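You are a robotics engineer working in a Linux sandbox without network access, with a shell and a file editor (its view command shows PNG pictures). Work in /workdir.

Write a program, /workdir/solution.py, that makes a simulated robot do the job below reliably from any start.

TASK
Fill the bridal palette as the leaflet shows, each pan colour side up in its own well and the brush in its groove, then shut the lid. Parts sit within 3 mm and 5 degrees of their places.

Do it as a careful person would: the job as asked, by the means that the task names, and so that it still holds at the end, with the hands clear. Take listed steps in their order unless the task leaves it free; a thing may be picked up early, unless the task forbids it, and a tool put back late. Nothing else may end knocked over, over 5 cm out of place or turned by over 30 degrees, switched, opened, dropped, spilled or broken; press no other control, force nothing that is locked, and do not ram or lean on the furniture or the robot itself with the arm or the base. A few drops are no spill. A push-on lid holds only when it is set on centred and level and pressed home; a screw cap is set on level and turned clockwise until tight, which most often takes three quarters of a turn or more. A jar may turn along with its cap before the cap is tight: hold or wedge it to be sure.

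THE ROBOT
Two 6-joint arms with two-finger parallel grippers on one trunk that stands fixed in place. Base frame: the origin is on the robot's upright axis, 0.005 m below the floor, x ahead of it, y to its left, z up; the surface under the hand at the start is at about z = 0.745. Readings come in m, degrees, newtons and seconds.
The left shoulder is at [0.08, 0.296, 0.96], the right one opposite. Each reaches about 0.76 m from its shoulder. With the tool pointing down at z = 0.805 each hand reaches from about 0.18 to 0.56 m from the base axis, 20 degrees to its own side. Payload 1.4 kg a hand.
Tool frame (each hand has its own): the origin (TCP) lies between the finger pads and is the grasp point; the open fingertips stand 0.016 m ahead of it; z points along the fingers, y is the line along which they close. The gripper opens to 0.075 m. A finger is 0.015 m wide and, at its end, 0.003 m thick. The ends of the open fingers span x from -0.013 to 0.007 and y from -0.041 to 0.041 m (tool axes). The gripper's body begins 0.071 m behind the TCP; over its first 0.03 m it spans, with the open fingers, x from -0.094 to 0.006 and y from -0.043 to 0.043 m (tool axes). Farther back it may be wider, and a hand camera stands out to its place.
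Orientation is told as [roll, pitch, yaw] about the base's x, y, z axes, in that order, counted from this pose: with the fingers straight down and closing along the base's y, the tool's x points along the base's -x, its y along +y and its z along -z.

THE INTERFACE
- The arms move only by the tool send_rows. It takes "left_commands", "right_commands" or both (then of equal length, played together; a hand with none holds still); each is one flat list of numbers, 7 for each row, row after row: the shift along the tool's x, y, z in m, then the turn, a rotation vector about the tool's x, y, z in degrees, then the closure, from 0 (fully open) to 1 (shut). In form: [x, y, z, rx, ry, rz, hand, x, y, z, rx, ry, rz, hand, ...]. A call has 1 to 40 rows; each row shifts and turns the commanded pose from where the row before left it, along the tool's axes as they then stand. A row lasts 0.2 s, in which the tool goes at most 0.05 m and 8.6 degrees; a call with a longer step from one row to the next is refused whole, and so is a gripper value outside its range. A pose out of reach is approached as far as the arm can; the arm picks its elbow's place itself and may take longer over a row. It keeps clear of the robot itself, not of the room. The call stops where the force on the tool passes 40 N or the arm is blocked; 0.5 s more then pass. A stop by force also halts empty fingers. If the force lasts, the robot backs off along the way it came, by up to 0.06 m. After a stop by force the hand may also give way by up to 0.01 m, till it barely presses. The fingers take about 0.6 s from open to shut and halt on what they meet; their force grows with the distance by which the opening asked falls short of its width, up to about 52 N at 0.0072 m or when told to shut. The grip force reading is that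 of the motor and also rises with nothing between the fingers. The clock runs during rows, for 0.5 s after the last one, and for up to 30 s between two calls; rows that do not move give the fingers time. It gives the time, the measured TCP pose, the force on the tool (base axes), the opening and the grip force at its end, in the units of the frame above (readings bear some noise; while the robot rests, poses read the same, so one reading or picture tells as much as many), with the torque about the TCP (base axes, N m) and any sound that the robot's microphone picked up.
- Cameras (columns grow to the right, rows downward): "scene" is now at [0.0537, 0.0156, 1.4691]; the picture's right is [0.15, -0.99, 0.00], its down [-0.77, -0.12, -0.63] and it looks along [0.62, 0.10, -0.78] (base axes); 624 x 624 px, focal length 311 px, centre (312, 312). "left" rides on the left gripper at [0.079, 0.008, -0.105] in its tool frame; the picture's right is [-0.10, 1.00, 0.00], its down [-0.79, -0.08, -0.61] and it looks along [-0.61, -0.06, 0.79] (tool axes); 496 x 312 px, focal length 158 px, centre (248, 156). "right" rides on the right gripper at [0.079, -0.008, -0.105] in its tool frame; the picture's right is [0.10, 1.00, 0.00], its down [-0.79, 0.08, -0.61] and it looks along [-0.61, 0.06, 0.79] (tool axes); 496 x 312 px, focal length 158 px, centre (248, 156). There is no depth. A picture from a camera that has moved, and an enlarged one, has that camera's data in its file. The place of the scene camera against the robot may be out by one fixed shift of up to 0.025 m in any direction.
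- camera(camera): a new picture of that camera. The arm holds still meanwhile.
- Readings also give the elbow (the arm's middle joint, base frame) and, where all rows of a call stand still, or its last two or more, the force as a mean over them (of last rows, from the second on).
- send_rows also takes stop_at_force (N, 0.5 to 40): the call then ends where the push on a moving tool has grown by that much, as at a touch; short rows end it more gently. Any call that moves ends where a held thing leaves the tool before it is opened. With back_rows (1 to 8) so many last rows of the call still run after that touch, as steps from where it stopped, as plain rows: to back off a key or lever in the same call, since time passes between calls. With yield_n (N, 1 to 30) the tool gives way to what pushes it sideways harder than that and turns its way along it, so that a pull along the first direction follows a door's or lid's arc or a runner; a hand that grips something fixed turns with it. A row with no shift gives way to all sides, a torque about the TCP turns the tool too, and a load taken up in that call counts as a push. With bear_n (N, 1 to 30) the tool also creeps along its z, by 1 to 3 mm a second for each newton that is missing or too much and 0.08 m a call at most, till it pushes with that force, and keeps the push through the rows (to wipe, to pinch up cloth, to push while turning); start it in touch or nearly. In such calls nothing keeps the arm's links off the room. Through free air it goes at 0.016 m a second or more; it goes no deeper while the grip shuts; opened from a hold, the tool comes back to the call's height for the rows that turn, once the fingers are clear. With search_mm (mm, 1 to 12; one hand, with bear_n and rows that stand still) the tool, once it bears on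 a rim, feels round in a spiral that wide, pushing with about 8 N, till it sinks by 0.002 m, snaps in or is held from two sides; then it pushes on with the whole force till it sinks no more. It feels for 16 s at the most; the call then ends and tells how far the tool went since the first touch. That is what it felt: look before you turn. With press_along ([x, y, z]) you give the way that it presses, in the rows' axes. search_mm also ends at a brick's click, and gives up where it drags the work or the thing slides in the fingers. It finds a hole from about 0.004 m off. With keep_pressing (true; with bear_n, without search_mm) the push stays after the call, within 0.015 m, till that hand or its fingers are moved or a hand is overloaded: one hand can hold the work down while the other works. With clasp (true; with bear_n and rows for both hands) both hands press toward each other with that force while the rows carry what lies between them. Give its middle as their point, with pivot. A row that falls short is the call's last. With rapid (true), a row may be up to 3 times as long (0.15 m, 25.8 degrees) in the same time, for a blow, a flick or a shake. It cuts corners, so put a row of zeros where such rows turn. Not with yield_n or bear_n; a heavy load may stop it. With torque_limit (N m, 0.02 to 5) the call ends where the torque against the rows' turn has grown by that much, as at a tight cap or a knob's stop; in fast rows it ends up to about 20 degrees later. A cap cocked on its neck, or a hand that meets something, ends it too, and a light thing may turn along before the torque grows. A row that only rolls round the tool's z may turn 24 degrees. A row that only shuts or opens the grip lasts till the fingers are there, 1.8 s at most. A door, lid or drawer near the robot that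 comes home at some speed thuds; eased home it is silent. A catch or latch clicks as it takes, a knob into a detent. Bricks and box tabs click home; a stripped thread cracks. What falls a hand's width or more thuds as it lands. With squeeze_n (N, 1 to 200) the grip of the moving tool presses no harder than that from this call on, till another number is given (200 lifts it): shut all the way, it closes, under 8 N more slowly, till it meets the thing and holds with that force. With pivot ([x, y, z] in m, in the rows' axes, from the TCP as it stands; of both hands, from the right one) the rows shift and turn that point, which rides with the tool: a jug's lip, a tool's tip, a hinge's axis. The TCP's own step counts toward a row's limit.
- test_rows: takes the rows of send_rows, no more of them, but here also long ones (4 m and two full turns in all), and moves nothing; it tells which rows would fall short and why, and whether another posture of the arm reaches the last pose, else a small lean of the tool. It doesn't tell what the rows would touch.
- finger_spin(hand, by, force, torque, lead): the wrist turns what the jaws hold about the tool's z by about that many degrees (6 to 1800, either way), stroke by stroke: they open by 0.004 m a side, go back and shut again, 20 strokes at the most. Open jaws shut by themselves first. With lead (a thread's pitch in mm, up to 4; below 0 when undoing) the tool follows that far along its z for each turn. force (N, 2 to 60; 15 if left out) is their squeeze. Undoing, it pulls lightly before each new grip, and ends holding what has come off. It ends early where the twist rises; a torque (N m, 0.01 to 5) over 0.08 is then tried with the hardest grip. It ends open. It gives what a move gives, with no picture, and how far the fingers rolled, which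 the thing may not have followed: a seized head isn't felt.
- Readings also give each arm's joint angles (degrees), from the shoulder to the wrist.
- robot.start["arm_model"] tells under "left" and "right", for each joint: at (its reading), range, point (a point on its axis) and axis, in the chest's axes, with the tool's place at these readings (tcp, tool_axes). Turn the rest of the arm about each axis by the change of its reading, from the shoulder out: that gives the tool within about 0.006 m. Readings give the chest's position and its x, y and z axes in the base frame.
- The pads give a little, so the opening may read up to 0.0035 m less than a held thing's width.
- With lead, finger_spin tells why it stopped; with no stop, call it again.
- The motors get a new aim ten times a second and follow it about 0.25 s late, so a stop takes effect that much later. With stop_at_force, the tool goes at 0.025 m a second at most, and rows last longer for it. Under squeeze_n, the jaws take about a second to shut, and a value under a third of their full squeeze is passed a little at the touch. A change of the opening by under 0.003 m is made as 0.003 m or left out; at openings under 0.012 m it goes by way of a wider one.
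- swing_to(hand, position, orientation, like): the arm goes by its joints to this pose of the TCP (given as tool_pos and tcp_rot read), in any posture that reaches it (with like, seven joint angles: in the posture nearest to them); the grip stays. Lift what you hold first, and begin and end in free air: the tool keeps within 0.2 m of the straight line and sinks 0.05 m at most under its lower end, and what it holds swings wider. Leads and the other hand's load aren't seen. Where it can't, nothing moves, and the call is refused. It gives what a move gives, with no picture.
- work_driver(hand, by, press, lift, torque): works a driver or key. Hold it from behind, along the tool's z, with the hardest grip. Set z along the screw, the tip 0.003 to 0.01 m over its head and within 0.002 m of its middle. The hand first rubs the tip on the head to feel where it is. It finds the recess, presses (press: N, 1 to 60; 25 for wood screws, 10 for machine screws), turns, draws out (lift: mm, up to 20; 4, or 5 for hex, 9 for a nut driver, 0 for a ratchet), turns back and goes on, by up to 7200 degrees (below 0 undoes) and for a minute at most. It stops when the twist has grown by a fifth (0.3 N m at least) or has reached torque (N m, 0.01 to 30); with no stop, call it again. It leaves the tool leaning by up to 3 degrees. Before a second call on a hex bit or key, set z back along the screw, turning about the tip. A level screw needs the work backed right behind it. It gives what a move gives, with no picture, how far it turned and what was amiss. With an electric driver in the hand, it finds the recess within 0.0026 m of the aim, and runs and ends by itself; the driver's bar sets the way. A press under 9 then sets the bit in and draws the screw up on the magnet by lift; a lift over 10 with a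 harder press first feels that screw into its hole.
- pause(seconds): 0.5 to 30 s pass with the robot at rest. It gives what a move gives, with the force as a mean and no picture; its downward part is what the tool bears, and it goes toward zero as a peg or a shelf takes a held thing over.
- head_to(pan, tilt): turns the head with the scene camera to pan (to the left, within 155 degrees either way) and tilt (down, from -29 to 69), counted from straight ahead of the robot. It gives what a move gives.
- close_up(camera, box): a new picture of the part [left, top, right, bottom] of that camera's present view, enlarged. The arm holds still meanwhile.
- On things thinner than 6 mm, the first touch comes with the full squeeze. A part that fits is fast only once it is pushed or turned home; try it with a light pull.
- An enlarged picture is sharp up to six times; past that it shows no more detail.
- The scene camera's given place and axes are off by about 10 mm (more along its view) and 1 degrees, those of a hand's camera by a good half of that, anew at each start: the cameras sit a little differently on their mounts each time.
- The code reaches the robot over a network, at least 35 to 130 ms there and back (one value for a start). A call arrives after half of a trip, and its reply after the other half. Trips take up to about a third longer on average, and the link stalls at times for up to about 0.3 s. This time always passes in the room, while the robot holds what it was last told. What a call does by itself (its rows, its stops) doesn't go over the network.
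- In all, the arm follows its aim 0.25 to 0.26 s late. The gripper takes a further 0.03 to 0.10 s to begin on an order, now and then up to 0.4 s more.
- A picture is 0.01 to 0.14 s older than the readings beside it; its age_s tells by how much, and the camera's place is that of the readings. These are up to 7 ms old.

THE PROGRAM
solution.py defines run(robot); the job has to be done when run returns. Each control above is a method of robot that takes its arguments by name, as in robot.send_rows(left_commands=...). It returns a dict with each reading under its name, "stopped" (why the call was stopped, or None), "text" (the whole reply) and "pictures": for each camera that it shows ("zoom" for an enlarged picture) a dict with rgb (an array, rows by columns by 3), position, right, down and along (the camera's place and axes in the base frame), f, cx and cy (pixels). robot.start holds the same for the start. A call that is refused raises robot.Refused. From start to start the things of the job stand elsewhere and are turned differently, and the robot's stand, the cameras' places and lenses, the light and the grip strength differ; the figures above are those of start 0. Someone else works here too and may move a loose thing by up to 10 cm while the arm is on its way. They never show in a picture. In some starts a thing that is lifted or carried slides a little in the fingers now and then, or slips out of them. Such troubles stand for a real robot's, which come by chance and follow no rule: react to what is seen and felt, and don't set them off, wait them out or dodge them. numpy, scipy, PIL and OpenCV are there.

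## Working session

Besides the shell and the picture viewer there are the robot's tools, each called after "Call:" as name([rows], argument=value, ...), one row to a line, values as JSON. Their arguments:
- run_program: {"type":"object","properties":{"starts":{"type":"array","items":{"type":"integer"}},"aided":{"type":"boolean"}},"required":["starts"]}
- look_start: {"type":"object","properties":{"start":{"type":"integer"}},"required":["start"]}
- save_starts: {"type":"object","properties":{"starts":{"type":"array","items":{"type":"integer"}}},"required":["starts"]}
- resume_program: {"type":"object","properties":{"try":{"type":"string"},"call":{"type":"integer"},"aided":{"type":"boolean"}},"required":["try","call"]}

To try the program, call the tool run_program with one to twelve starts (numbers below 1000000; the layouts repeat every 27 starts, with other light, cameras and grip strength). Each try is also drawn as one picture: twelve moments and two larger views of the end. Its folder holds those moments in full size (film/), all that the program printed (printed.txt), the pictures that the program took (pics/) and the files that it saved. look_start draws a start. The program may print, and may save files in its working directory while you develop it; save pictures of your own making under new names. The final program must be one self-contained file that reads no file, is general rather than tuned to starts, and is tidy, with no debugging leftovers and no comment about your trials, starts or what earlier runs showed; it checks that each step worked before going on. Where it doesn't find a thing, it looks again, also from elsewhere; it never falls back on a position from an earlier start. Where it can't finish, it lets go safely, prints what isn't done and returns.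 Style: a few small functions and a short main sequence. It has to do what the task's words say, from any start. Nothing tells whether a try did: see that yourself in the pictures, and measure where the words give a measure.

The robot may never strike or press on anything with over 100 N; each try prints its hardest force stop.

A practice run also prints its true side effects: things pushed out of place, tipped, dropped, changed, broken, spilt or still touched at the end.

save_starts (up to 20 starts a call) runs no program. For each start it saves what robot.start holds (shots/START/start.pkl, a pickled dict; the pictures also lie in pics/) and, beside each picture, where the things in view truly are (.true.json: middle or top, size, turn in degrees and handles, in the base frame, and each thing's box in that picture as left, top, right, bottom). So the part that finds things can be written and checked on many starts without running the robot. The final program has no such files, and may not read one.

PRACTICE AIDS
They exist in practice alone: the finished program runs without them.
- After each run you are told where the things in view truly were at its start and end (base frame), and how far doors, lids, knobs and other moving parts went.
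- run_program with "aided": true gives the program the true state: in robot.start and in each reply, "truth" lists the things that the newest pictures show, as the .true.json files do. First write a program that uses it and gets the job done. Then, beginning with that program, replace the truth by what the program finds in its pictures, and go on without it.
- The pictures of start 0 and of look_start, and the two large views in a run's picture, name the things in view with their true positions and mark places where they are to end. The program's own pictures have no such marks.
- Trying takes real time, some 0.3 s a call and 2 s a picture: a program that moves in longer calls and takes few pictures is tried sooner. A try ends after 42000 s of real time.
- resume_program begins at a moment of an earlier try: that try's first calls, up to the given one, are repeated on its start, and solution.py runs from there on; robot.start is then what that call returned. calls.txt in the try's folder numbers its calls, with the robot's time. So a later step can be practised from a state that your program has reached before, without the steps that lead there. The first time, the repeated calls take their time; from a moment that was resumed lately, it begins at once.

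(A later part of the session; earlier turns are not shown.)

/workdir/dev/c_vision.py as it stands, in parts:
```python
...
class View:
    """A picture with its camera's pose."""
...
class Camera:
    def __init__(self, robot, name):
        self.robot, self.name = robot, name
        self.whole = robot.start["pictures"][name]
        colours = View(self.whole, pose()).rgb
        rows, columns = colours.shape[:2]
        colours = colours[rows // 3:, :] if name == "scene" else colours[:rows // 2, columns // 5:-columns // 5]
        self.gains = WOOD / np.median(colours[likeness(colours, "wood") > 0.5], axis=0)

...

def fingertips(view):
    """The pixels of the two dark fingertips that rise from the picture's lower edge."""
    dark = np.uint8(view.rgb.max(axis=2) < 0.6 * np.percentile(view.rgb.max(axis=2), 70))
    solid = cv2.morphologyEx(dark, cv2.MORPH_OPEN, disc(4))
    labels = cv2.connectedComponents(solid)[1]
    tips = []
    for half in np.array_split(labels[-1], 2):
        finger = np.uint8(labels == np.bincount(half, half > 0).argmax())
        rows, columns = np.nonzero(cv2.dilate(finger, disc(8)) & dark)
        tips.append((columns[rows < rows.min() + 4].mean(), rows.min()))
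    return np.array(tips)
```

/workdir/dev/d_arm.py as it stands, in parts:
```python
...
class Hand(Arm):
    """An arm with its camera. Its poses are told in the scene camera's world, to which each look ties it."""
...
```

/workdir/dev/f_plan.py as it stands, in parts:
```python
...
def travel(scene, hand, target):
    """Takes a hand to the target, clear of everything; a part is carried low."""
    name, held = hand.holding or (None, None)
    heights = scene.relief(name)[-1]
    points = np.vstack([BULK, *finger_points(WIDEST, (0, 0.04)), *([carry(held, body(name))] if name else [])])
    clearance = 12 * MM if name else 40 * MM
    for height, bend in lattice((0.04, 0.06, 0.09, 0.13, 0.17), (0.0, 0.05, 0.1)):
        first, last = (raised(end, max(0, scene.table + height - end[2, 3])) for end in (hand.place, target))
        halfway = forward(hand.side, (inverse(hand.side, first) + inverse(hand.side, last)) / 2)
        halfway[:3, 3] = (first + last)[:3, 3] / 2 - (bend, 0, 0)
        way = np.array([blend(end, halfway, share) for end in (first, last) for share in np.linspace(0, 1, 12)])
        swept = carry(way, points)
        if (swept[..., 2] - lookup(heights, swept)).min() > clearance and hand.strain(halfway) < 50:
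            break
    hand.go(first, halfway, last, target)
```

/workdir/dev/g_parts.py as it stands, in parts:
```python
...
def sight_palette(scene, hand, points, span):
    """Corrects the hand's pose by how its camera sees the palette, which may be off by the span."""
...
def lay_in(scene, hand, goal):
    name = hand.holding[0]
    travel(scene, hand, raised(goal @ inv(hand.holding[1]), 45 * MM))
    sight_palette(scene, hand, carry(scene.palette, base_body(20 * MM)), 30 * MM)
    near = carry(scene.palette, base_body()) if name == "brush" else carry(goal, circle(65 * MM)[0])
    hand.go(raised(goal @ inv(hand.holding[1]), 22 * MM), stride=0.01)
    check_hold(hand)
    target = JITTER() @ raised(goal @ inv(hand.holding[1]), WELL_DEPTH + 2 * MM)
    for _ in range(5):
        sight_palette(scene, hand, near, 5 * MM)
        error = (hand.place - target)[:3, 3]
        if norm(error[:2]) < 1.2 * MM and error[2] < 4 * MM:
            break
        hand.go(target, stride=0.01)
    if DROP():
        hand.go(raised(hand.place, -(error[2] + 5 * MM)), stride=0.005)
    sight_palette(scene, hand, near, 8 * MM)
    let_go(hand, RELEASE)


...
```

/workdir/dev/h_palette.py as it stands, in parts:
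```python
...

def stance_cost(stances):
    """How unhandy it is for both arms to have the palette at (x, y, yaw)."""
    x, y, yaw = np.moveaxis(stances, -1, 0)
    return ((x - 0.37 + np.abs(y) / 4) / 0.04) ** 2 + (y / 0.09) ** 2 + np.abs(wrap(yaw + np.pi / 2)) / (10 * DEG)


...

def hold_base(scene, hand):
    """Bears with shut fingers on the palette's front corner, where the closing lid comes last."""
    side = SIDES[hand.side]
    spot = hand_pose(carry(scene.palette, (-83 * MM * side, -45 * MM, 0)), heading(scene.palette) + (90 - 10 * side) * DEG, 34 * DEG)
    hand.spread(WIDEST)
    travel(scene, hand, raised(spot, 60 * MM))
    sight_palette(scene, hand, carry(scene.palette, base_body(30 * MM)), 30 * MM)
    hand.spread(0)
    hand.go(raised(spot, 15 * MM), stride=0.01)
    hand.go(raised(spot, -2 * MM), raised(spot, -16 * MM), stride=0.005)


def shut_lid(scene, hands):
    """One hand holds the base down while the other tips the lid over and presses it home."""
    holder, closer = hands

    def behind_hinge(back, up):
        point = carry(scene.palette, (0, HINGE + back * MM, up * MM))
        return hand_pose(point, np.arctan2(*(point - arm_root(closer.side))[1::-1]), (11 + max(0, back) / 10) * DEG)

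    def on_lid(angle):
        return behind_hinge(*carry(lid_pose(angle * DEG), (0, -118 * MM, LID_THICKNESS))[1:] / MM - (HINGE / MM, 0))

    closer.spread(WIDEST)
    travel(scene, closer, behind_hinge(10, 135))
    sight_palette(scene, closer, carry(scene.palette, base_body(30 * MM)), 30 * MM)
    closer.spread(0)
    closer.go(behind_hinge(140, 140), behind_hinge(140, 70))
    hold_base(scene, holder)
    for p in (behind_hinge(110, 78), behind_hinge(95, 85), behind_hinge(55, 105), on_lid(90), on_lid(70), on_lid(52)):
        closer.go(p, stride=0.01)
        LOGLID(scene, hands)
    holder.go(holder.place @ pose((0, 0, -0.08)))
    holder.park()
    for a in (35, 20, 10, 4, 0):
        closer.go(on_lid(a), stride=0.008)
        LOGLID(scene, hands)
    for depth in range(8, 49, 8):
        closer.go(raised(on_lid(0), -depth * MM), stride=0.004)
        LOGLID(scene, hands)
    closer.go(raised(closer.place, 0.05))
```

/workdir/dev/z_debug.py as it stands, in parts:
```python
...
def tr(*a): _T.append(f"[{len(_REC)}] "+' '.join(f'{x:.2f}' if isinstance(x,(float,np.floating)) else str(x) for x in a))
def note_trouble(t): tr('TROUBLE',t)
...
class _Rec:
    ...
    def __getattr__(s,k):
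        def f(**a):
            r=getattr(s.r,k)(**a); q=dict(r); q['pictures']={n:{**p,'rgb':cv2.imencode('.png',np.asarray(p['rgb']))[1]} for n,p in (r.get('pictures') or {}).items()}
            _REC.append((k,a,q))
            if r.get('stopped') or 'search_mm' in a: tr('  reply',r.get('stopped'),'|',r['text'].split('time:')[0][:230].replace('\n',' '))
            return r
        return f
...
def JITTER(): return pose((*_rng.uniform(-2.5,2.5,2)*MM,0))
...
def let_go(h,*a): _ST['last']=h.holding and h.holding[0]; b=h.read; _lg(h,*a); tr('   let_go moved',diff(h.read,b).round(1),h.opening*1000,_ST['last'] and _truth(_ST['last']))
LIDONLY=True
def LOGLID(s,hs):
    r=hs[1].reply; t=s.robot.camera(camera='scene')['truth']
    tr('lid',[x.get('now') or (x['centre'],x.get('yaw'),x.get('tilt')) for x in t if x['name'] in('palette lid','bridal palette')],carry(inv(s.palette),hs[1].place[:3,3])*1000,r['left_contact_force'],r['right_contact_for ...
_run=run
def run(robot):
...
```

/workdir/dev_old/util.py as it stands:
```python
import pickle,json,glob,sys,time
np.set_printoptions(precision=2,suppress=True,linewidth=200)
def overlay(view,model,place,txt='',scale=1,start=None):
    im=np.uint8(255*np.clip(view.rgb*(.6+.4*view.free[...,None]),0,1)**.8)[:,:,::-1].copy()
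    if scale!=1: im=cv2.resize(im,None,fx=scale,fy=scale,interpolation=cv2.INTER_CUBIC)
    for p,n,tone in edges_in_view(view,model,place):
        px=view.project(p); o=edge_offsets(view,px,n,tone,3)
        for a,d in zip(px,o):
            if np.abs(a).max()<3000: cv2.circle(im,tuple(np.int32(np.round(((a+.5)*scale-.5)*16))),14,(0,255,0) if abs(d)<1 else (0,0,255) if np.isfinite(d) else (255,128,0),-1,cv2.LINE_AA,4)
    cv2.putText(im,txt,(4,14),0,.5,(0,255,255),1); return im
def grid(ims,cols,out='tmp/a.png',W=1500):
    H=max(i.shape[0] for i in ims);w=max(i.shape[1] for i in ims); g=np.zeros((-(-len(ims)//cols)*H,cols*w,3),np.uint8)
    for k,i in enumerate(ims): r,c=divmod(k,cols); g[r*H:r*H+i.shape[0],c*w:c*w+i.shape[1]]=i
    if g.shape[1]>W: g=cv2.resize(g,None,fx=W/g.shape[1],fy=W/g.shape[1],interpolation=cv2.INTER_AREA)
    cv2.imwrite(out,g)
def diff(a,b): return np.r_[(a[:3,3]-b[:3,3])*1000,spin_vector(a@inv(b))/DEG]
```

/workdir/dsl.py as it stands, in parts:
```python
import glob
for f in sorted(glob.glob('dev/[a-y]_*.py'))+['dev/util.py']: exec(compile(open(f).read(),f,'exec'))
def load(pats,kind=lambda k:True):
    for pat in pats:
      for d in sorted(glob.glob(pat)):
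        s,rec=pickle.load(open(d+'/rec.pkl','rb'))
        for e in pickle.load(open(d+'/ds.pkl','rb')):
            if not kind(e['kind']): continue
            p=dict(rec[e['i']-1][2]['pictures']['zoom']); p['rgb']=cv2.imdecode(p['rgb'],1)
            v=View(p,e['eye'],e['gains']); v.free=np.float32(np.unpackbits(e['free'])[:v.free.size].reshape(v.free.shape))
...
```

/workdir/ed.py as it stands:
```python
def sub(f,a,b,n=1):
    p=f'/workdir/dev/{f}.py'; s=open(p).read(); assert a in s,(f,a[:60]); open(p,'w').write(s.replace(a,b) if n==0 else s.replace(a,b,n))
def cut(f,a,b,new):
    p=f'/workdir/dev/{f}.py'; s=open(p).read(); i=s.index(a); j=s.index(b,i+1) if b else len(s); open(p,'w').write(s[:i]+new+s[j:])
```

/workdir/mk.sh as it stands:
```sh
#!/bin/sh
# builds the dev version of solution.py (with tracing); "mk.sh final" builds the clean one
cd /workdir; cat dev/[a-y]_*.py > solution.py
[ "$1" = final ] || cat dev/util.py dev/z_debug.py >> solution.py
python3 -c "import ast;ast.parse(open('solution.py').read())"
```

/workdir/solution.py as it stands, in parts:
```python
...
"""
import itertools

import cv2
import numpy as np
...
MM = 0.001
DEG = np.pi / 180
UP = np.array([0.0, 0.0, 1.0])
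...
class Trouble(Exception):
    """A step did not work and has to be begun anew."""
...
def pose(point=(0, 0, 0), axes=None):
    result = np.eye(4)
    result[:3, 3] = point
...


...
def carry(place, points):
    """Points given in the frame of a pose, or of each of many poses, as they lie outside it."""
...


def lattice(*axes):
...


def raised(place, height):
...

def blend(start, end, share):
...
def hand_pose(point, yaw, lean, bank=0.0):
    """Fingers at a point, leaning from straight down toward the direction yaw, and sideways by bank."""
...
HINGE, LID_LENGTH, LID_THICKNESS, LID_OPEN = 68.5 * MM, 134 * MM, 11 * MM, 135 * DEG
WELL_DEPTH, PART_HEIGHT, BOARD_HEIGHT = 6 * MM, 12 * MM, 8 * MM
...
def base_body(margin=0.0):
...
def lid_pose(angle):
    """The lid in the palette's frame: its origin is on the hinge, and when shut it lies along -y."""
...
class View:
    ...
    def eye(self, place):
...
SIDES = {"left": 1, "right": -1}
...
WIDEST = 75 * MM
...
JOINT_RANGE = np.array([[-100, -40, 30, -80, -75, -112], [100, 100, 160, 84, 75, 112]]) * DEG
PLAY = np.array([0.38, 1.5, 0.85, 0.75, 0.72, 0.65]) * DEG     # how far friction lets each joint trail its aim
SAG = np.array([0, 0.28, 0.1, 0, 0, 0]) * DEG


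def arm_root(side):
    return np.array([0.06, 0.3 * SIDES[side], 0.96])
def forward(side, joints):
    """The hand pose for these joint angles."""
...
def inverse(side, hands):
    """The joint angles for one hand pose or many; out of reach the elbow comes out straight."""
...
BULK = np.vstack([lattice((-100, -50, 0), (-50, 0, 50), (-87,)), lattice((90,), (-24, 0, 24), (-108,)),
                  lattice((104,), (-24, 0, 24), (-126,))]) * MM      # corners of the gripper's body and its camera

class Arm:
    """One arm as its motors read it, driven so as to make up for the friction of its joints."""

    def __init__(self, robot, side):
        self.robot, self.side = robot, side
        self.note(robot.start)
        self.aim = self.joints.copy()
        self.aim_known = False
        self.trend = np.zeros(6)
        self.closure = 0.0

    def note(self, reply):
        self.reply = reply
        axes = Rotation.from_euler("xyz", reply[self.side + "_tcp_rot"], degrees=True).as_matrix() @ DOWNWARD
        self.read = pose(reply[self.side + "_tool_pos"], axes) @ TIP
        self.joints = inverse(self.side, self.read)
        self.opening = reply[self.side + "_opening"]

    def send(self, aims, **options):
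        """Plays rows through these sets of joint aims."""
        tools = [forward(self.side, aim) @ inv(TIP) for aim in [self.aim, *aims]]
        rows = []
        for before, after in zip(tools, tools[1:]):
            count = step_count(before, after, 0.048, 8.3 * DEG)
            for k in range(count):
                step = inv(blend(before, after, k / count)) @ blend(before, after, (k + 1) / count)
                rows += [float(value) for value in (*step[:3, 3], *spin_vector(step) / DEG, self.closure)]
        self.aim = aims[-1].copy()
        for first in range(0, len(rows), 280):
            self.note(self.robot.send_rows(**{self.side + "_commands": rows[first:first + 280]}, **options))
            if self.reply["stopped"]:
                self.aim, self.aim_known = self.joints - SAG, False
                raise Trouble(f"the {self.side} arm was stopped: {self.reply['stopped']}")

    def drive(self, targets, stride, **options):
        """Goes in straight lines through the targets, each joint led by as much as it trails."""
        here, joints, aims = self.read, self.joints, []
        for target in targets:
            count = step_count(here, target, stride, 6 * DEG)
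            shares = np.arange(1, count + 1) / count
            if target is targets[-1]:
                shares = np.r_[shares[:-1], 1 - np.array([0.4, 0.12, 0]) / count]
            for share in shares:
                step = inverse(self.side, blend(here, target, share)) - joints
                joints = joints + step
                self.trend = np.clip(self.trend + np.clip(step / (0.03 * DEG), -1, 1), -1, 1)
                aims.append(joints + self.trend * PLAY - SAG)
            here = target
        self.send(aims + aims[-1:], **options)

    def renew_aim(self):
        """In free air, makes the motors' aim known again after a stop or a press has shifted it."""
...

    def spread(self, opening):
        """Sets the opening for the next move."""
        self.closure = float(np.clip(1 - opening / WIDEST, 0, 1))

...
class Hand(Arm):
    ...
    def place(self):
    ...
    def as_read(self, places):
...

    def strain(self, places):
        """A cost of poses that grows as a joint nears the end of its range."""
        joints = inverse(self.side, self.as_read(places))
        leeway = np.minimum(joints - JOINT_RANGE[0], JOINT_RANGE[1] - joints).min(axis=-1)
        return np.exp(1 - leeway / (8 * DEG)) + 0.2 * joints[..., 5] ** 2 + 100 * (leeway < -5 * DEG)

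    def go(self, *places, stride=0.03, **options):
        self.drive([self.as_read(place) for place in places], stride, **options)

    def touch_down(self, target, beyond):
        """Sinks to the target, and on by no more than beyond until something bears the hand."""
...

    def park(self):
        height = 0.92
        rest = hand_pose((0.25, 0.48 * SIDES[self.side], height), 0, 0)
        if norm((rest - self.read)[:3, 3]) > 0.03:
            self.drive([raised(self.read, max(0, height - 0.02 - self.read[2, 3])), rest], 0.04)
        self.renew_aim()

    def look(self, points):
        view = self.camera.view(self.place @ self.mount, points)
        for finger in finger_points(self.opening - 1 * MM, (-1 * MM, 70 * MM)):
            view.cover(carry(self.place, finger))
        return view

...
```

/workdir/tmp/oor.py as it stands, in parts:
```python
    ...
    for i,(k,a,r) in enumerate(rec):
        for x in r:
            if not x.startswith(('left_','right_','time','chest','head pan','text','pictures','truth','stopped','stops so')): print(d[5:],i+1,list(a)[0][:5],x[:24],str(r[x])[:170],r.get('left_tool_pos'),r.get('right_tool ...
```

```bash
cd /workdir
python3 - <<'E'
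from ed import *
sub('a_geom','import itertools\n','import itertools\nfrom contextlib import suppress\n')
sub('d_arm','''SAG = np.array([0, 0.28, 0.1, 0, 0, 0]) * DEG
''','''SAG = np.array([0, 0.28, 0.1, 0, 0, 0]) * DEG
STIFFNESS = np.array([80, 80, 80, 10, 10, 10])                 # of the joints, in N m per radian
TRUNK_FRONT, TRUNK_TOP, SHOULDER_RADIUS = 0.169, 0.865, 0.07
''')
cut('d_arm','BULK = ','class Arm','''BULK = np.vstack([lattice((-100, -50, 0), (-55, 0, 55), (-87,)), lattice((84,), (-20, 20), (-112,)),
                  lattice((98,), (-20, 20), (-130,))]) * MM         # corners of the gripper's body and its camera


''')
sub('d_arm','''        self.robot, self.side = robot, side
        self.note''','''        self.robot, self.side = robot, side
        self.heard = ""
        self.note''')
sub('d_arm','''        self.reply = reply
''','''        self.heard += str(reply.get("heard", ""))
        self.load = reply[self.side + "_contact_force"][2]
''')
cut('d_arm','''            self.note(self.robot.send_rows(''','    def drive','''            reply = self.robot.send_rows(**{self.side + "_commands": rows[first:first + 280]}, **options)
            self.note(reply)
            if reply["stopped"] or "out of reach" in reply["text"]:
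                self.aim, self.aim_known = self.joints - SAG, False
                raise Trouble(f"the {self.side} arm was stopped short")

''')
sub('d_arm','''    def spread(self''','''    def bear(self, force):
        """Presses straight down on what the hand touches, with each joint aimed as far off as that bends it."""
        levers = np.array([(forward(self.side, self.joints + step) - forward(self.side, self.joints))[2, 3]
                           for step in np.eye(6) * 1e-5]) / 1e-5
        self.trend = np.zeros(6)
        self.send(np.linspace(self.aim, self.joints - SAG - force * levers / STIFFNESS, 6)[1:])

    def spread(self''')
cut('d_arm','    def strain','    def go(','''    def strain(self, places):
        """A cost of poses that grows as a joint nears the end of its range, or the hand the robot's trunk."""
        joints, corners = inverse(self.side, self.as_read(places)), carry(self.as_read(places), BULK)
        leeway = np.minimum(joints - JOINT_RANGE[0], JOINT_RANGE[1] - joints).min(axis=-1)
        gap = np.minimum(np.maximum(corners[..., 0] - TRUNK_FRONT, corners[..., 2] - TRUNK_TOP),
                         norm((corners - arm_root(self.side))[..., :2], axis=-1) - SHOULDER_RADIUS).min(axis=-1)
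        return (np.exp(1 - leeway / (8 * DEG)) + np.exp(3.5 - gap / (6 * MM)) + 0.2 * joints[..., 5] ** 2
                + 100 * ((leeway < -5 * DEG) | (gap < 5 * MM)))

''')
cut('d_arm','    def park','    def look','''    def park(self):
        rest = hand_pose((0.25, 0.48 * SIDES[self.side], 0.92), 0, 0)
        rise = max(0, 0.9 - self.read[2, 3])
        above = pose(self.read[:3, 3] + UP * rise, blend(self.read, rest, 0.15)[:3, :3])
        for way in ([raised(self.read, rise / 2), above, rest], [rest]):
            if norm((rest - self.read)[:3, 3]) > 0.03:
                with suppress(Trouble):
                    self.drive(way, 0.04)
        self.renew_aim()

''')
sub('f_plan','(0.0, 0.05, 0.1)):','(0.0, 0.05, -0.04, 0.1)):')
sub('f_plan','hand.strain(halfway) < 50','hand.strain(way).max() < 50')
cut('g_parts','    target = JITTER()','    let_go(hand, RELEASE)','''    target = raised(goal @ inv(hand.holding[1]), WELL_DEPTH + 2 * MM)
    sight_palette(scene, hand, near, 8 * MM)
    for _ in range(5):
        hand.go(target, stride=0.01)
        sight_palette(scene, hand, near, 5 * MM)
        error = (hand.place - target)[:3, 3]
        if norm(error[:2]) < 1.2 * MM and error[2] < 4 * MM:
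            break
    hand.go(raised(hand.place, -(error[2] + 5 * MM)), stride=0.005)
    AFTER(scene, hand, near)
''')
sub('h_palette','((x - 0.37 + np.abs(y) / 4) / 0.04) ** 2 +','((x - 0.365) / 0.04) ** 2 + np.exp((0.33 - x) / 0.015) +')
cut('h_palette','def hold_base',None,'''def hold_base(scene, hand):
    """Bears from the side, with shut fingers, on a front corner of the palette, where the lid comes last."""
    side = SIDES[hand.side]
    spot = scene.palette @ hand_pose((-85 * MM * side, -37 * MM, 0), (90 - 62 * side) * DEG, 45 * DEG)
    lookout = scene.palette @ hand_pose((-70 * MM * side, -25 * MM, 60 * MM), (90 - 45 * side) * DEG, 20 * DEG)
    hand.spread(WIDEST)
    travel(scene, hand, lookout)
    sight_palette(scene, hand, carry(scene.palette, base_body(30 * MM)), 30 * MM)
    hand.go(raised(spot, 50 * MM))
    sight_palette(scene, hand, carry(scene.palette, base_body(10 * MM)), 10 * MM)
    hand.spread(0)
    hand.go(raised(spot, 12 * MM), stride=0.008)
    hand.touch_down(raised(spot, 4 * MM), 16 * MM)
    hand.bear(15)
    if hand.load < 7 or norm((hand.place - spot)[:3, 3]) > 12 * MM:
        raise Trouble("the palette is not held down")


def on_lid(scene, hand, angle, radius, aside=0.0, beyond=0.0):
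    """The hand as upright as it can be on the lid's back, with the fingertips that much beyond where they touch."""
    point = carry(scene.palette @ lid_pose(angle), (-aside * SIDES[hand.side], -radius, LID_THICKNESS))
    yaw = np.arctan2(*(point - arm_root(hand.side))[1::-1])
    leans = np.arange(11, 55) * DEG
    places = np.array([hand_pose(point, yaw, lean) @ pose((0, 0, beyond)) for lean in leans])
    return places[np.argmin(hand.strain(places) + 4 * leans)]


def tip_lid(scene, holder, closer):
    """One hand holds the base while the other reaches behind the lid and tips it over."""
    hold_base(scene, holder)
    closer.spread(WIDEST)
    travel(scene, closer, on_lid(scene, closer, 85 * DEG, LID_LENGTH + 20 * MM, ASIDE))
    sight_palette(scene, closer, carry(scene.palette, base_body(30 * MM)), 30 * MM)
    arc = [on_lid(scene, closer, angle, LID_LENGTH, ASIDE, np.interp(angle, (np.pi / 2, LID_OPEN), (20 * MM, 32 * MM)))
           for angle in np.linspace(LID_OPEN, LID_TIPPED, 10)]
    behind = on_lid(scene, closer, LID_OPEN + 7 * DEG, LID_LENGTH + 18 * MM, ASIDE, 32 * MM)
    closer.spread(0)
    closer.go(behind @ pose((0, 0, -75 * MM)), behind, *arc, stride=0.015)
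    LOGLID(scene, [holder, closer])
    holder.bear(0)
    outward = pose(-0.08 * SIDES[holder.side] * scene.palette[:3, 0])
    holder.go(holder.place @ pose((0, 0, -15 * MM)), raised(outward @ holder.place, 40 * MM), stride=0.015)
    holder.park()
    LOGLID(scene, [holder, closer])


def press_lid(scene, hand):
    """Brings the tipped lid down and presses on its front edge until the catch clicks."""
    hand.heard = ""
    hand.go(*[on_lid(scene, hand, angle, 112 * MM, ASIDE) for angle in np.linspace(LID_TIPPED, 4 * DEG, 9)], stride=0.012)
    LOGLID(scene, [hand, hand])
    front = on_lid(scene, hand, 2 * DEG, 120 * MM)
    hand.go(raised(hand.place, 15 * MM), raised(front, 20 * MM), raised(front, 8 * MM), stride=0.012)
    hand.touch_down(raised(front, 4 * MM), 20 * MM)
    LOGLID(scene, [hand, hand])
    for force in (12, 20, 28, 35):
        if "click" not in hand.heard:
            hand.bear(force)
            LOGLID(scene, [hand, hand])
    hand.bear(0)
    hand.go(raised(hand.place, 40 * MM), stride=0.015)
    LOGLID(scene, [hand, hand])


def shut_lid(scene, hands):
    holder, closer = hands if scene.palette[1, 3] < 0 else hands[::-1]
    tip_lid(scene, holder, closer)
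    press_lid(scene, closer)
''')
sub('h_palette','def stance_cost','''LID_TIPPED = 60 * DEG                       # from here on the lid can be pushed down without shifting the base
ASIDE = 35 * MM                             # how far toward its own side the hand works on the lid


def stance_cost''')
sub('i_main','''                shut_lid(scene, hands)
''','''                try: shut_lid(scene, hands)
                except Trouble as t: note_trouble(t)
                hands[0].park()
''')
cut('z_debug','def LOGLID','_run=run','''def AFTER(s,h,n):
    with suppress(Trouble): sight_palette(s,h,n,.008)
def LOGLID(s,hs):
    t=s.robot.camera(camera='scene').get('truth',[])
    tr('lid',[x.get('now') or (x['centre'],x.get('yaw'),x.get('tilt')) for x in t if x['name'] in('palette lid','bridal palette')],*[(carry(inv(s.palette),h.place[:3,3])*1000).round() for h in hs],hs[0].load,hs[1].load,hs[1].heard)
''')
sub('z_debug',"if r.get('stopped') or 'search_mm' in a: tr('  reply',r.get('stopped'),'|',r['text'].split('time:')[0][:230].replace('\\n',' '))","""for x in r:
                if r[x] and (x in('stopped','heard') or 'out of reach' in x): tr('NOTE',str(r[x])[:110])""")
sub('z_debug',"if r[x] and (x in('stopped','heard') or 'out of reach' in x)","if (x in('stopped','heard') or 'out of reach' in x) and r[x]")
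E
./mk.sh; grep -n "\.reply" solution.py
```

```text
(no output)
```

Call:
run_program(starts=[0,6,22,1], aided=true)

```text
start 0: the program ran to its end; ended at 52 s after 34 calls; force stops 0; side effects: none; picture: runs/014_start0/film.png
truly, at the start (base frame, m): bridal palette middle [0.478, 0.057, 0.753], turned -78.0 degrees; eyeshadow pan middle [0.494, -0.151, 0.759], turned 118.0 degrees; eyeshadow pan middle [0.377, 0.271, 0.759], turned -7.0 degrees; eyeshadow pan middle [0.489, -0.086, 0.759], turned 84.0 degrees; eyeshadow pan middle [0.417, 0.196, 0.759], turned 32.0 degrees; eyeshadow pan middle [0.535, 0.327, 0.759], turned -83.0 degrees; eyeshadow pan middle [0.448, 0.319, 0.759], turned 84.0 degrees; blusher pan middle [0.529, 0.23, 0.759], turned 84.0 degrees; highlighter pan middle [0.574, -0.149, 0.759], turned -55.0 degrees; eyeshadow brush middle [0.658, -0.27, 0.751], turned 9.0 degrees; pan board middle [0.466, 0.274, 0.749], turned -83.0 degrees; palette lid middle [0.6, 0.083, 0.803], turned to 135.0 degrees (shut 0.0, open 135.0); brush board middle [0.52, -0.173, 0.755], turned -83.0 degrees
truly, at the end (base frame, m): bridal palette middle [0.317, 0.02, 0.753], turned -88.0 degrees; eyeshadow pan middle [0.494, -0.151, 0.759], turned 118.0 degrees; eyeshadow pan middle [0.377, 0.271, 0.759], turned -7.0 degrees; eyeshadow pan middle [0.489, -0.086, 0.759], turned 84.0 degrees; eyeshadow pan middle [0.417, 0.196, 0.759], turned 32.0 degrees; eyeshadow pan middle [0.535, 0.327, 0.759], turned -83.0 degrees; eyeshadow pan middle [0.448, 0.319, 0.759], turned 84.0 degrees; blusher pan middle [0.529, 0.23, 0.759], turned 84.0 degrees; highlighter pan middle [0.574, -0.149, 0.759], turned -55.0 degrees; eyeshadow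 brush middle [0.658, -0.27, 0.751], turned 9.0 degrees; pan board middle [0.466, 0.274, 0.749], turned -83.0 degrees; brush board middle [0.52, -0.173, 0.755], turned -83.0 degrees
truly, parts that move: palette lid turns from 0 (shut) to 135 (open) degrees: 135 at the start, 135 to 135 on the way, 135 at the end

start 6: the program ran to its end; ended at 88 s after 49 calls; force stops 0; side effects: none; picture: runs/014_start6/film.png
truly, at the start (base frame, m): bridal palette middle [0.547, -0.046, 0.747], turned 3.0 degrees; eyeshadow pan middle [0.651, -0.274, 0.753], turned -143.0 degrees; eyeshadow pan middle [0.528, 0.149, 0.753], turned 14.0 degrees; eyeshadow pan middle [0.558, -0.21, 0.753], turned 5.0 degrees; eyeshadow pan middle [0.483, 0.095, 0.753], turned 176.0 degrees; eyeshadow pan middle [0.563, 0.208, 0.753], turned 104.0 degrees; eyeshadow pan middle [0.459, 0.162, 0.753], turned -77.0 degrees; blusher pan middle [0.606, 0.104, 0.753], turned -91.0 degrees; highlighter pan middle [0.582, -0.292, 0.753], turned 35.0 degrees; eyeshadow brush middle [0.421, -0.202, 0.745], turned 32.0 degrees; palette lid middle [0.54, 0.078, 0.797], turned to 135.0 degrees (shut 0.0, open 135.0); pan board middle [0.527, 0.142, 0.743], turned -85.0 degrees; brush board middle [0.566, -0.292, 0.75], turned -85.0 degrees
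truly, at the end (base frame, m): bridal palette middle [0.547, -0.046, 0.747], turned 3.0 degrees; eyeshadow pan middle [0.651, -0.274, 0.753], turned -143.0 degrees; eyeshadow pan middle [0.528, 0.149, 0.753], turned 14.0 degrees; eyeshadow pan middle [0.558, -0.21, 0.753], turned 5.0 degrees; eyeshadow pan middle [0.483, 0.095, 0.753], turned 176.0 degrees; eyeshadow pan middle [0.563, 0.208, 0.753], turned 104.0 degrees; eyeshadow pan middle [0.459, 0.162, 0.753], turned -77.0 degrees; blusher pan middle [0.606, 0.104, 0.753], turned -91.0 degrees; highlighter pan middle [0.582, -0.292, 0.753], turned 35.0 degrees; eyeshadow brush middle [0.421, -0.202, 0.745], turned 32.0 degrees; brush board middle [0.566, -0.292, 0.75], turned -85.0 degrees
truly, parts that move: palette lid turns from 0 (shut) to 135 (open) degrees: 135 at the start, 135 to 135 on the way, 135 at the end

start 22: the program ran to its end; ended at 101 s after 58 calls; force stops 0; side effects: none; picture: runs/014_start22/film.png
truly, at the start (base frame, m): bridal palette middle [0.531, -0.164, 0.751], turned 109.0 degrees; eyeshadow pan middle [0.545, -0.327, 0.757], turned 167.0 degrees; eyeshadow pan middle [0.455, 0.114, 0.757], turned -163.0 degrees; eyeshadow pan middle [0.549, -0.412, 0.757], turned 136.0 degrees; eyeshadow pan middle [0.528, 0.05, 0.757], turned 131.0 degrees; eyeshadow pan middle [0.596, 0.109, 0.757], turned -88.0 degrees; eyeshadow pan middle [0.439, 0.021, 0.757], turned -58.0 degrees; blusher pan middle [0.599, 0.019, 0.757], turned -93.0 degrees; highlighter pan middle [0.677, -0.471, 0.755], turned 61.0 degrees; eyeshadow brush middle [0.451, -0.392, 0.765], turned -88.0 degrees; palette lid middle [0.414, -0.204, 0.801], turned to 135.0 degrees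 (shut 0.0, open 135.0); brush board middle [0.542, -0.388, 0.753], turned -88.0 degrees
truly, at the end (base frame, m): bridal palette middle [0.4, -0.158, 0.751], turned -93.0 degrees; eyeshadow pan middle [0.545, -0.327, 0.757], turned 167.0 degrees; eyeshadow pan middle [0.455, 0.114, 0.757], turned -163.0 degrees; eyeshadow pan middle [0.549, -0.412, 0.757], turned 136.0 degrees; eyeshadow pan middle [0.528, 0.05, 0.757], turned 131.0 degrees; eyeshadow pan middle [0.596, 0.109, 0.757], turned -88.0 degrees; eyeshadow pan middle [0.439, 0.021, 0.757], turned -58.0 degrees; blusher pan middle [0.599, 0.019, 0.757], turned -93.0 degrees; highlighter pan middle [0.677, -0.471, 0.755], turned 61.0 degrees; eyeshadow brush middle [0.451, -0.392, 0.765], turned -88.0 degrees; brush board middle [0.542, -0.388, 0.753], turned -88.0 degrees; palette lid middle [0.399, -0.158, 0.769], turned to -0.0 degrees (shut 0.0, open 135.0)
truly, parts that move: palette lid turns from 0 (shut) to 135 (open) degrees: 135 at the start, -0 to 135 on the way, -0 at the end

start 1: the program ran to its end; ended at 64 s after 42 calls; force stops 0; side effects: none; picture: runs/014_start1/film.png
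truly, at the start (base frame, m): bridal palette middle [0.464, 0.073, 0.74], turned -90.0 degrees; eyeshadow pan middle [0.422, -0.1, 0.746], turned 166.0 degrees; eyeshadow pan middle [0.455, 0.299, 0.746], turned -177.0 degrees; eyeshadow pan middle [0.49, -0.154, 0.746], turned -165.0 degrees; eyeshadow pan middle [0.396, 0.267, 0.746], turned -49.0 degrees; eyeshadow pan middle [0.565, 0.248, 0.746], turned 45.0 degrees; eyeshadow pan middle [0.402, 0.215, 0.746], turned -84.0 degrees; blusher pan middle [0.46, 0.354, 0.746], turned -18.0 degrees; highlighter pan middle [0.624, -0.071, 0.746], turned -121.0 degrees; eyeshadow brush middle [0.514, -0.274, 0.738], turned 171.0 degrees; pan board middle [0.48, 0.296, 0.736], turned -84.0 degrees; brush board middle [0.531, -0.151, 0.742], turned -84.0 degrees; palette lid middle [0.588, 0.073, 0.79], turned to 135.0 degrees (shut 0.0, open 135.0)
truly, at the end (base frame, m): bridal palette middle [0.38, 0.046, 0.74], turned -91.0 degrees; eyeshadow pan middle [0.422, -0.1, 0.746], turned 166.0 degrees; eyeshadow pan middle [0.455, 0.299, 0.746], turned -177.0 degrees; eyeshadow pan middle [0.49, -0.154, 0.746], turned -165.0 degrees; eyeshadow pan middle [0.396, 0.267, 0.746], turned -49.0 degrees; eyeshadow pan middle [0.565, 0.248, 0.746], turned 45.0 degrees; eyeshadow pan middle [0.402, 0.215, 0.746], turned -84.0 degrees; blusher pan middle [0.46, 0.354, 0.746], turned -18.0 degrees; highlighter pan middle [0.624, -0.071, 0.746], turned -121.0 degrees; eyeshadow brush middle [0.514, -0.274, 0.738], turned 171.0 degrees; pan board middle [0.48, 0.296, 0.736], turned -84.0 degrees
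truly, parts that move: palette lid turns from 0 (shut) to 135 (open) degrees: 135 at the start, 135 to 135 on the way, 135 at the end
```

```bash
cd /workdir; for r in 0 6 22 1; do echo == $r; grep -av "mount" runs/014_start$r/trace.txt | sed 's/  */ /g' | cut -c1-170 | head -26; done
```

```text
== 0
[9] survey pal [0.47, 0.055, 0.774] -77.78 missing [] filled 0 [] None
[9] DRAW to [0.37, 0.025] -90.00 via [0.38, 0.049] -85.93
[9] travel left [0.455, 0.083, 0.838] yaw 12 lean 0 strain 0.76
[11] pal q 0.96 corr [-8.5 -1.6 16. -2.2 0.3 3.4] 
[13] pal q 0.97 corr [-0.9 0.7 -0.6 0.1 -0.2 0.3] 
[24] let_go moved [ 1.4 3.2 51.2 0.4 -0.4 0.2] 62.90 None
[28] survey pal [0.37, 0.022, 0.774] -89.19 missing [] filled 0 [] None
[28] travel right [0.346, -0.048, 0.834] yaw 46 lean 20 strain 0.01
[30] pal q 1.00 corr [-8. -5.5 15.4 0.3 -0.4 1.9] 
[32] pal q 0.49 corr [ 0. 0. 0. -0. -0. -0.] 
[32] TROUBLE the palette is not where it was
== 6
[9] survey pal [0.541, -0.046, 0.783] 2.55 missing ['orange', 'green'] filled 0 [] None
[9] DRAW to [0.33, -0.064] -100.00 via [0.32, -0.082] 2.55
[9] travel right [0.511, -0.056, 0.847] yaw 93 lean 8 strain 120.93
[10] NOTE row 18 (row 18: joint 4 at its end (1 is at the shoulder); short by 0.005 m and 1.0 degrees)
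[10] TROUBLE the right arm was stopped short
[16] survey pal [0.541, -0.046, 0.783] 2.55 missing ['orange', 'green'] filled 0 [] None
[16] DRAW to [0.34, -0.064] -100.00 via [0.3, -0.112] 2.55
[16] travel right [0.511, -0.056, 0.847] yaw 93 lean 8 strain 120.93
[17] NOTE row 18 (row 18: joint 4 at its end (1 is at the shoulder); short by 0.005 m and 1.0 degrees)
[17] TROUBLE the right arm was stopped short
[18] NOTE row 3 (row 3: joint 4 at its end (1 is at the shoulder); short by 0.003 m and 3.0 degrees)
[23] survey pal [0.541, -0.046, 0.783] 2.56 missing ['orange', 'green'] filled 0 [] None
[23] DRAW to [0.33, -0.064] -100.00 via [0.32, -0.082] 2.56
[23] travel right [0.511, -0.056, 0.847] yaw 93 lean 8 strain 120.93
[24] NOTE row 18 (row 18: joint 4 at its end (1 is at the shoulder); short by 0.007 m and 1.0 degrees)
[24] TROUBLE the right arm was stopped short
[30] survey pal [0.541, -0.046, 0.783] 2.55 missing ['orange', 'green'] filled 0 [] None
[30] DRAW to [0.34, -0.064] -100.00 via [0.3, -0.112] 2.55
[30] travel right [0.511, -0.056, 0.847] yaw 93 lean 8 strain 120.93
[31] NOTE row 18 (row 18: joint 4 at its end (1 is at the shoulder); short by 0.007 m and 1.0 degrees)
[31] TROUBLE the right arm was stopped short
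[37] survey pal [0.541, -0.046, 0.783] 2.55 missing ['orange', 'green'] filled 0 [] None
[37] DRAW to [0.33, -0.064] -100.00 via [0.32, -0.082] 2.55
[37] travel right [0.511, -0.056, 0.847] yaw 93 lean 8 strain 120.93
[38] NOTE row 18 (row 18: joint 4 at its end (1 is at the shoulder); short by 0.007 m and 1.0 degrees)
[38] TROUBLE the right arm was stopped short
== 22
[9] survey pal [0.521, -0.159, 0.77] 108.75 missing [] filled 0 [] None
[9] DRAW to [0.37, -0.147] -90.00 via [0.37, -0.171] 162.50
[9] travel right [0.483, -0.098, 0.834] yaw -71 lean 0 strain 0.79
[11] pal q 1.00 corr [-15. 4.3 16.7 2.7 2. 3.9] 
[13] pal q 0.77 corr [-1.1 1.6 -1. 0. 0.1 0.3] 
[24] let_go moved [-1.1 -2.2 53.5 -0.1 -0.1 -0.4] 18.70 None
[28] survey pal [0.389, -0.152, 0.77] -93.06 missing [] filled 0 [] None
[28] travel left [0.368, -0.081, 0.83] yaw -48 lean 20 strain 0.02
[30] pal q 0.98 corr [-6.7 14.2 10.9 2.3 -0.2 -0.2] 
[32] pal q 0.85 corr [-2.3 -1.1 -5.3 0.4 1. -0.4] 
[36] travel right [0.453, -0.191, 0.925] yaw 16 lean 11 strain 0.11
[38] pal q 0.94 corr [ 4. -5.1 -3.2 4.5 -0.8 0.5] 
[40] lid [([0.4, -0.158, 0.751], -93.0, 0), 58.7] [-84. -37. -4.] [ 30. 21. 107.] 14.50 0.50 
[44] lid [([0.4, -0.158, 0.751], -93.0, 0), 57.5] [-635. -183. 153.] [ 30. 21. 107.] -1.90 0.50 
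[46] lid [([0.4, -0.158, 0.751], -93.0, 0), 2.3] [ 36. -45. 20.] [ 36. -45. 20.] 5.20 5.20 
[49] lid [([0.4, -0.158, 0.751], -93.0, 0), 2.1] [ 1. -52. 20.] [ 1. -52. 20.] 7.90 7.90 
[51] lid [([0.4, -0.158, 0.751], -93.0, 0), 2.0] [ 1. -53. 19.] [ 1. -53. 19.] 9.30 9.30 
[52] NOTE click
[53] lid [([0.4, -0.158, 0.751], -93.0, 0), ([0.399, -0.158, 0.769], None, None)] [ 1. -54. 15.] [ 1. -54. 15.] 14.20 14.20 click
[56] lid [([0.4, -0.158, 0.751], -93.0, 0), ([0.399, -0.158, 0.769], None, None)] [ 0. -51. 59.] [ 0. -51. 59.] -3.30 -3.30 click
== 1
[19] survey pal [0.459, 0.09, 0.78] -89.27 missing [] filled 0 [] None
[19] DRAW to [0.37, 0.066] -90.00 via [0.41, 0.078] -89.51
[19] travel left [0.45, 0.12, 0.844] yaw 1 lean 0 strain 0.52
[21] pal q 0.95 corr [-6. 22.1 30. 2.2 0.3 0.9] 
[23] pal q 0.93 corr [ 0.1 2. -0.2 0.3 -0.1 0.1] 
[34] let_go moved [ 1. 0.9 51.9 -0.1 -0.1 0.1] 62.70 None
[38] survey pal [0.375, 0.062, 0.78] -90.03 missing [] filled 0 [] None
[38] travel right [0.35, -0.008, 0.84] yaw 45 lean 20 strain 0.01
[40] pal q 0.49 corr [ 0. 0. 0. 0. -0. -0.] 
[40] TROUBLE the palette is not where it was
```

```bash
cd /workdir && grep -a mount runs/014_start1/trace.txt; ls runs/014_start1/pics | head -20 | tr '\n' ' '; cat tmp/mont.py | head -20; rm -f tmp/a.png; python3 tmp/mont.py tmp/a.png 3 runs/014_start1/d040_pal.jpg runs/014_start0/d032_pal.jpg runs/014_start22/d032_pal.jpg $(ls runs/014_start1/pics/*zoom*.png | head -2) $(ls runs/014_start22/pics/*.png | tail -1)
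```

```text
[12] mount left [0. 0. 0.]
[15] mount right [ 7.57 -0.81 -2.87]
000_left.json 000_left.png 000_right.json 000_right.png 000_scene.json 000_scene.png 003_zoom.json 003_zoom.png 006_zoom.json 006_zoom.png 008_zoom.json 008_zoom.png 010_zoom.json 010_zoom.png 013_zoom.json 013_zoom.png 018_zoom.json 018_zoom.png 020_zoom.json 020_zoom.png import sys,cv2,numpy as np
out=sys.argv[1]; cols=int(sys.argv[2]); fs=sys.argv[3:]
ims=[cv2.imread(f) for f in fs]
H=max(i.shape[0] for i in ims);W=max(i.shape[1] for i in ims)
rows=(len(ims)+cols-1)//cols
g=np.zeros((rows*H,cols*W,3),np.uint8)
for k,(i,f) in enumerate(zip(ims,fs)):
    r,c=divmod(k,cols); i=i.copy(); cv2.putText(i,f.split('/')[-1][:-4],(4,14),0,.5,(0,255,255),1); g[r*H:r*H+i.shape[0],c*W:c*W+i.shape[1]]=i
if g.shape[1]>1500: s=1500/g.shape[1]; g=cv2.resize(g,None,fx=s,fy=s,interpolation=cv2.INTER_AREA)
cv2.imwrite(out,g)
```

View /workdir/tmp/a.png

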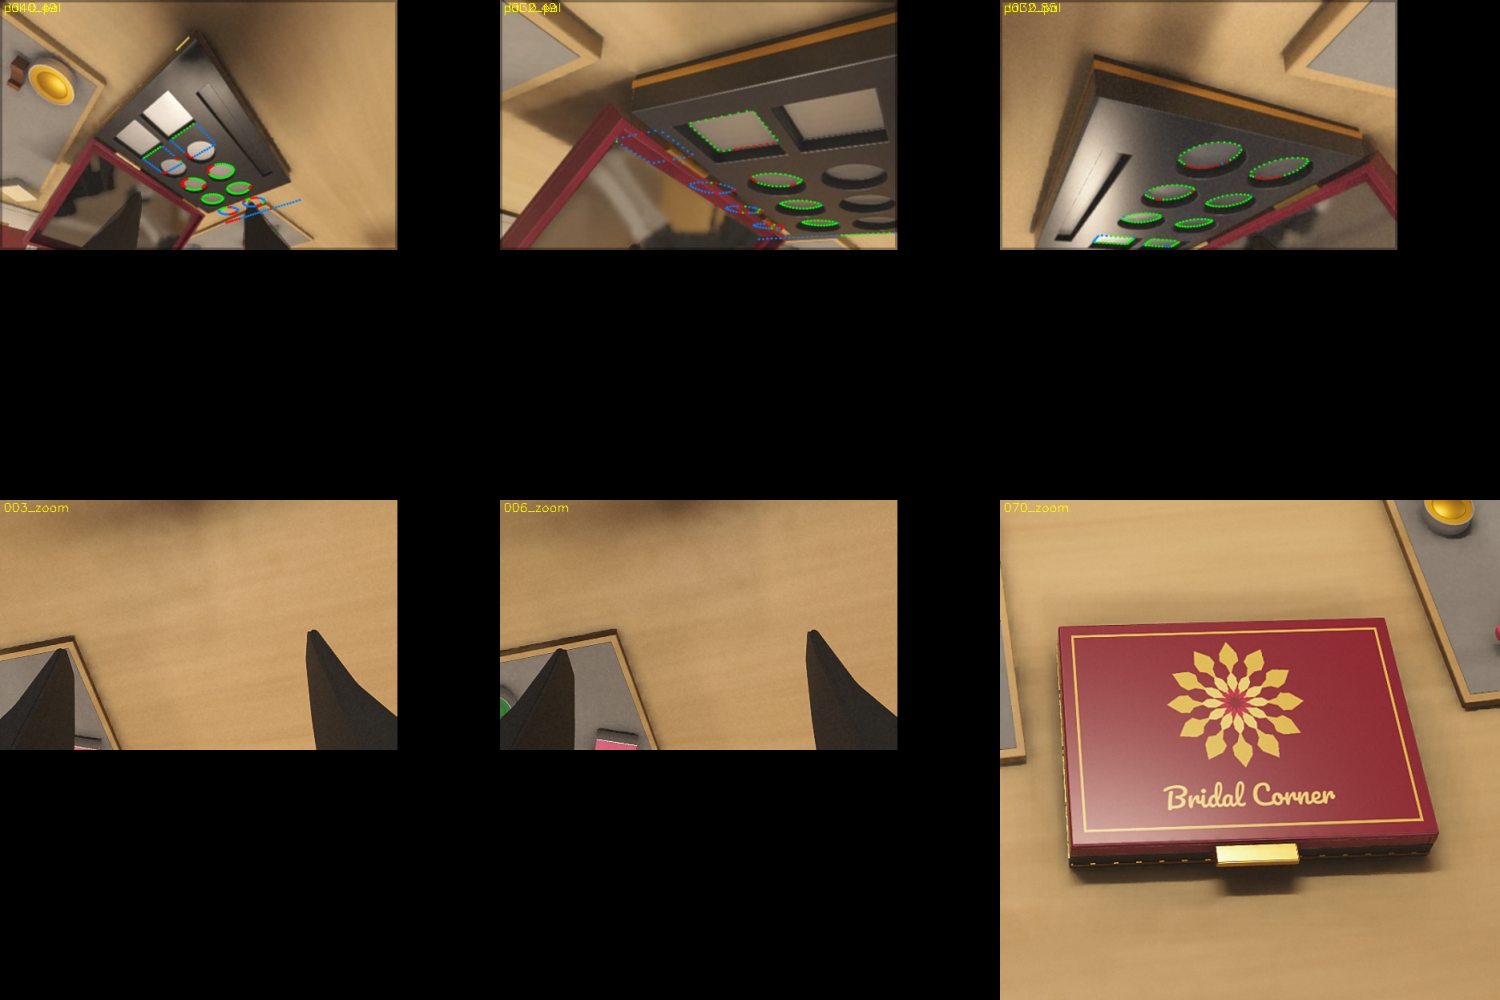

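```bash
cd /workdir && cat > tmp/ft.py <<'E'
import sys; sys.path.insert(0,'.')
from dsl import *
src=open('dev/c_vision.py').read(); src=src[src.index('def fingertips'):]
for d in sorted(glob.glob('runs/01[1-9]_*/rec.pkl')):
    if '012' in d: continue
    s,rec=pickle.load(open(d,'rb'))
    class R: start=s
    for side in SIDES:
        h=Hand(R,side); p=[dict(r['pictures']['zoom']) for k,a,r in rec if a.get('camera')==side][0]; p['rgb']=cv2.imdecode(p['rgb'],1)
        view=View(p,h.mount,h.camera.gains); v=view.rgb.max(axis=2); out=[]
        for th in (.6,.5,.42):
            exec(src.replace('0.6 *',f'{th} *'))
            tips=np.array([(0,sd*(h.opening/2+1.2*MM),0) for sd in(-1,1)])
            rays=np.c_[(fingertips(view)-view.centre)/view.focus,(1,1)]@h.mount[:3,:3].T
            A=[np.eye(3)-np.outer(r,r)/(r@r) for r in rays]; eye=np.linalg.solve(sum(A),A[0]@tips[0]+A[1]@tips[1])
            out.append((np.r_[eye-h.mount[:3,3],norm(A[0]@(eye-tips[0]))]*1000).round(1).tolist())
        print(d[9:-8],side[0],(np.percentile(v,[2,6])/np.percentile(v,70)).round(2),*out)
E
python3 tmp/ft.py
```

```text
start0 l [0.24 0.25] [2.4, -0.1, 1.6, 0.0] [2.3, -0.1, 1.8, 0.0] [2.5, -0.0, 1.8, 0.0]
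start0 r [0.25 0.28] [7.5, 2.0, 0.7, 0.1] [7.5, 2.0, 0.8, 0.1] [7.5, 2.0, 0.8, 0.1]
start18 l [0.22 0.24] [-9.9, 4.9, 0.7, 0.2] [-9.9, 4.9, 0.6, 0.2] [-9.8, 4.9, 0.7, 0.1]
start18 r [0.23 0.27] [2.8, 3.1, 0.1, 0.2] [3.0, 3.0, 0.0, 0.0] [3.2, 3.0, 0.0, 0.2]
start22 l [0.22 0.25] [-7.3, -4.3, 5.6, 0.1] [-7.2, -4.3, 5.8, 0.2] [-7.2, -4.4, 5.7, 0.2]
start22 r [0.22 0.24] [0.5, -3.1, -5.5, 0.1] [0.4, -3.2, -5.4, 0.1] [0.6, -3.1, -5.2, 0.1]
start3 l [0.19 0.2 ] [1.5, 2.6, -7.7, 0.0] [1.7, 2.6, -7.8, 0.1] [1.8, 2.6, -7.8, 0.0]
start3 r [0.21 0.24] [-16.5, -4.9, 29.3, 1.7] [-16.4, -4.9, 29.3, 1.6] [5.9, 4.2, -1.9, 0.3]
start0 l [0.24 0.25] [2.4, -0.1, 1.6, 0.0] [2.3, -0.1, 1.8, 0.0] [2.5, -0.0, 1.8, 0.0]
start0 r [0.25 0.28] [7.5, 2.0, 0.8, 0.1] [7.4, 2.0, 0.9, 0.1] [7.5, 2.0, 0.8, 0.1]
start1 l [0.22 0.24] [-0.6, 3.9, 4.7, 1.5] [-0.6, 3.9, 4.8, 1.5] [1.2, 3.7, 4.1, 0.3]
start1 r [0.22 0.25] [7.6, -0.8, -2.9, 0.2] [7.7, -0.9, -2.6, 0.2] [7.7, -0.8, -2.5, 0.2]
start22 l [0.22 0.25] [-7.3, -4.3, 5.6, 0.1] [-7.2, -4.3, 5.7, 0.2] [-7.2, -4.4, 5.7, 0.2]
start22 r [0.22 0.24] [0.5, -3.1, -5.5, 0.1] [0.4, -3.2, -5.4, 0.1] [0.6, -3.1, -5.2, 0.1]
start6 l [0.22 0.25] [5.4, 4.7, -7.0, 0.2] [5.4, 4.7, -6.8, 0.1] [5.3, 4.7, -6.8, 0.1]
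start6 r [0.25 0.27] [8.8, 0.3, -12.3, 0.3] [8.7, 0.3, -12.1, 0.3] [9.0, 0.2, -12.2, 0.3]
```

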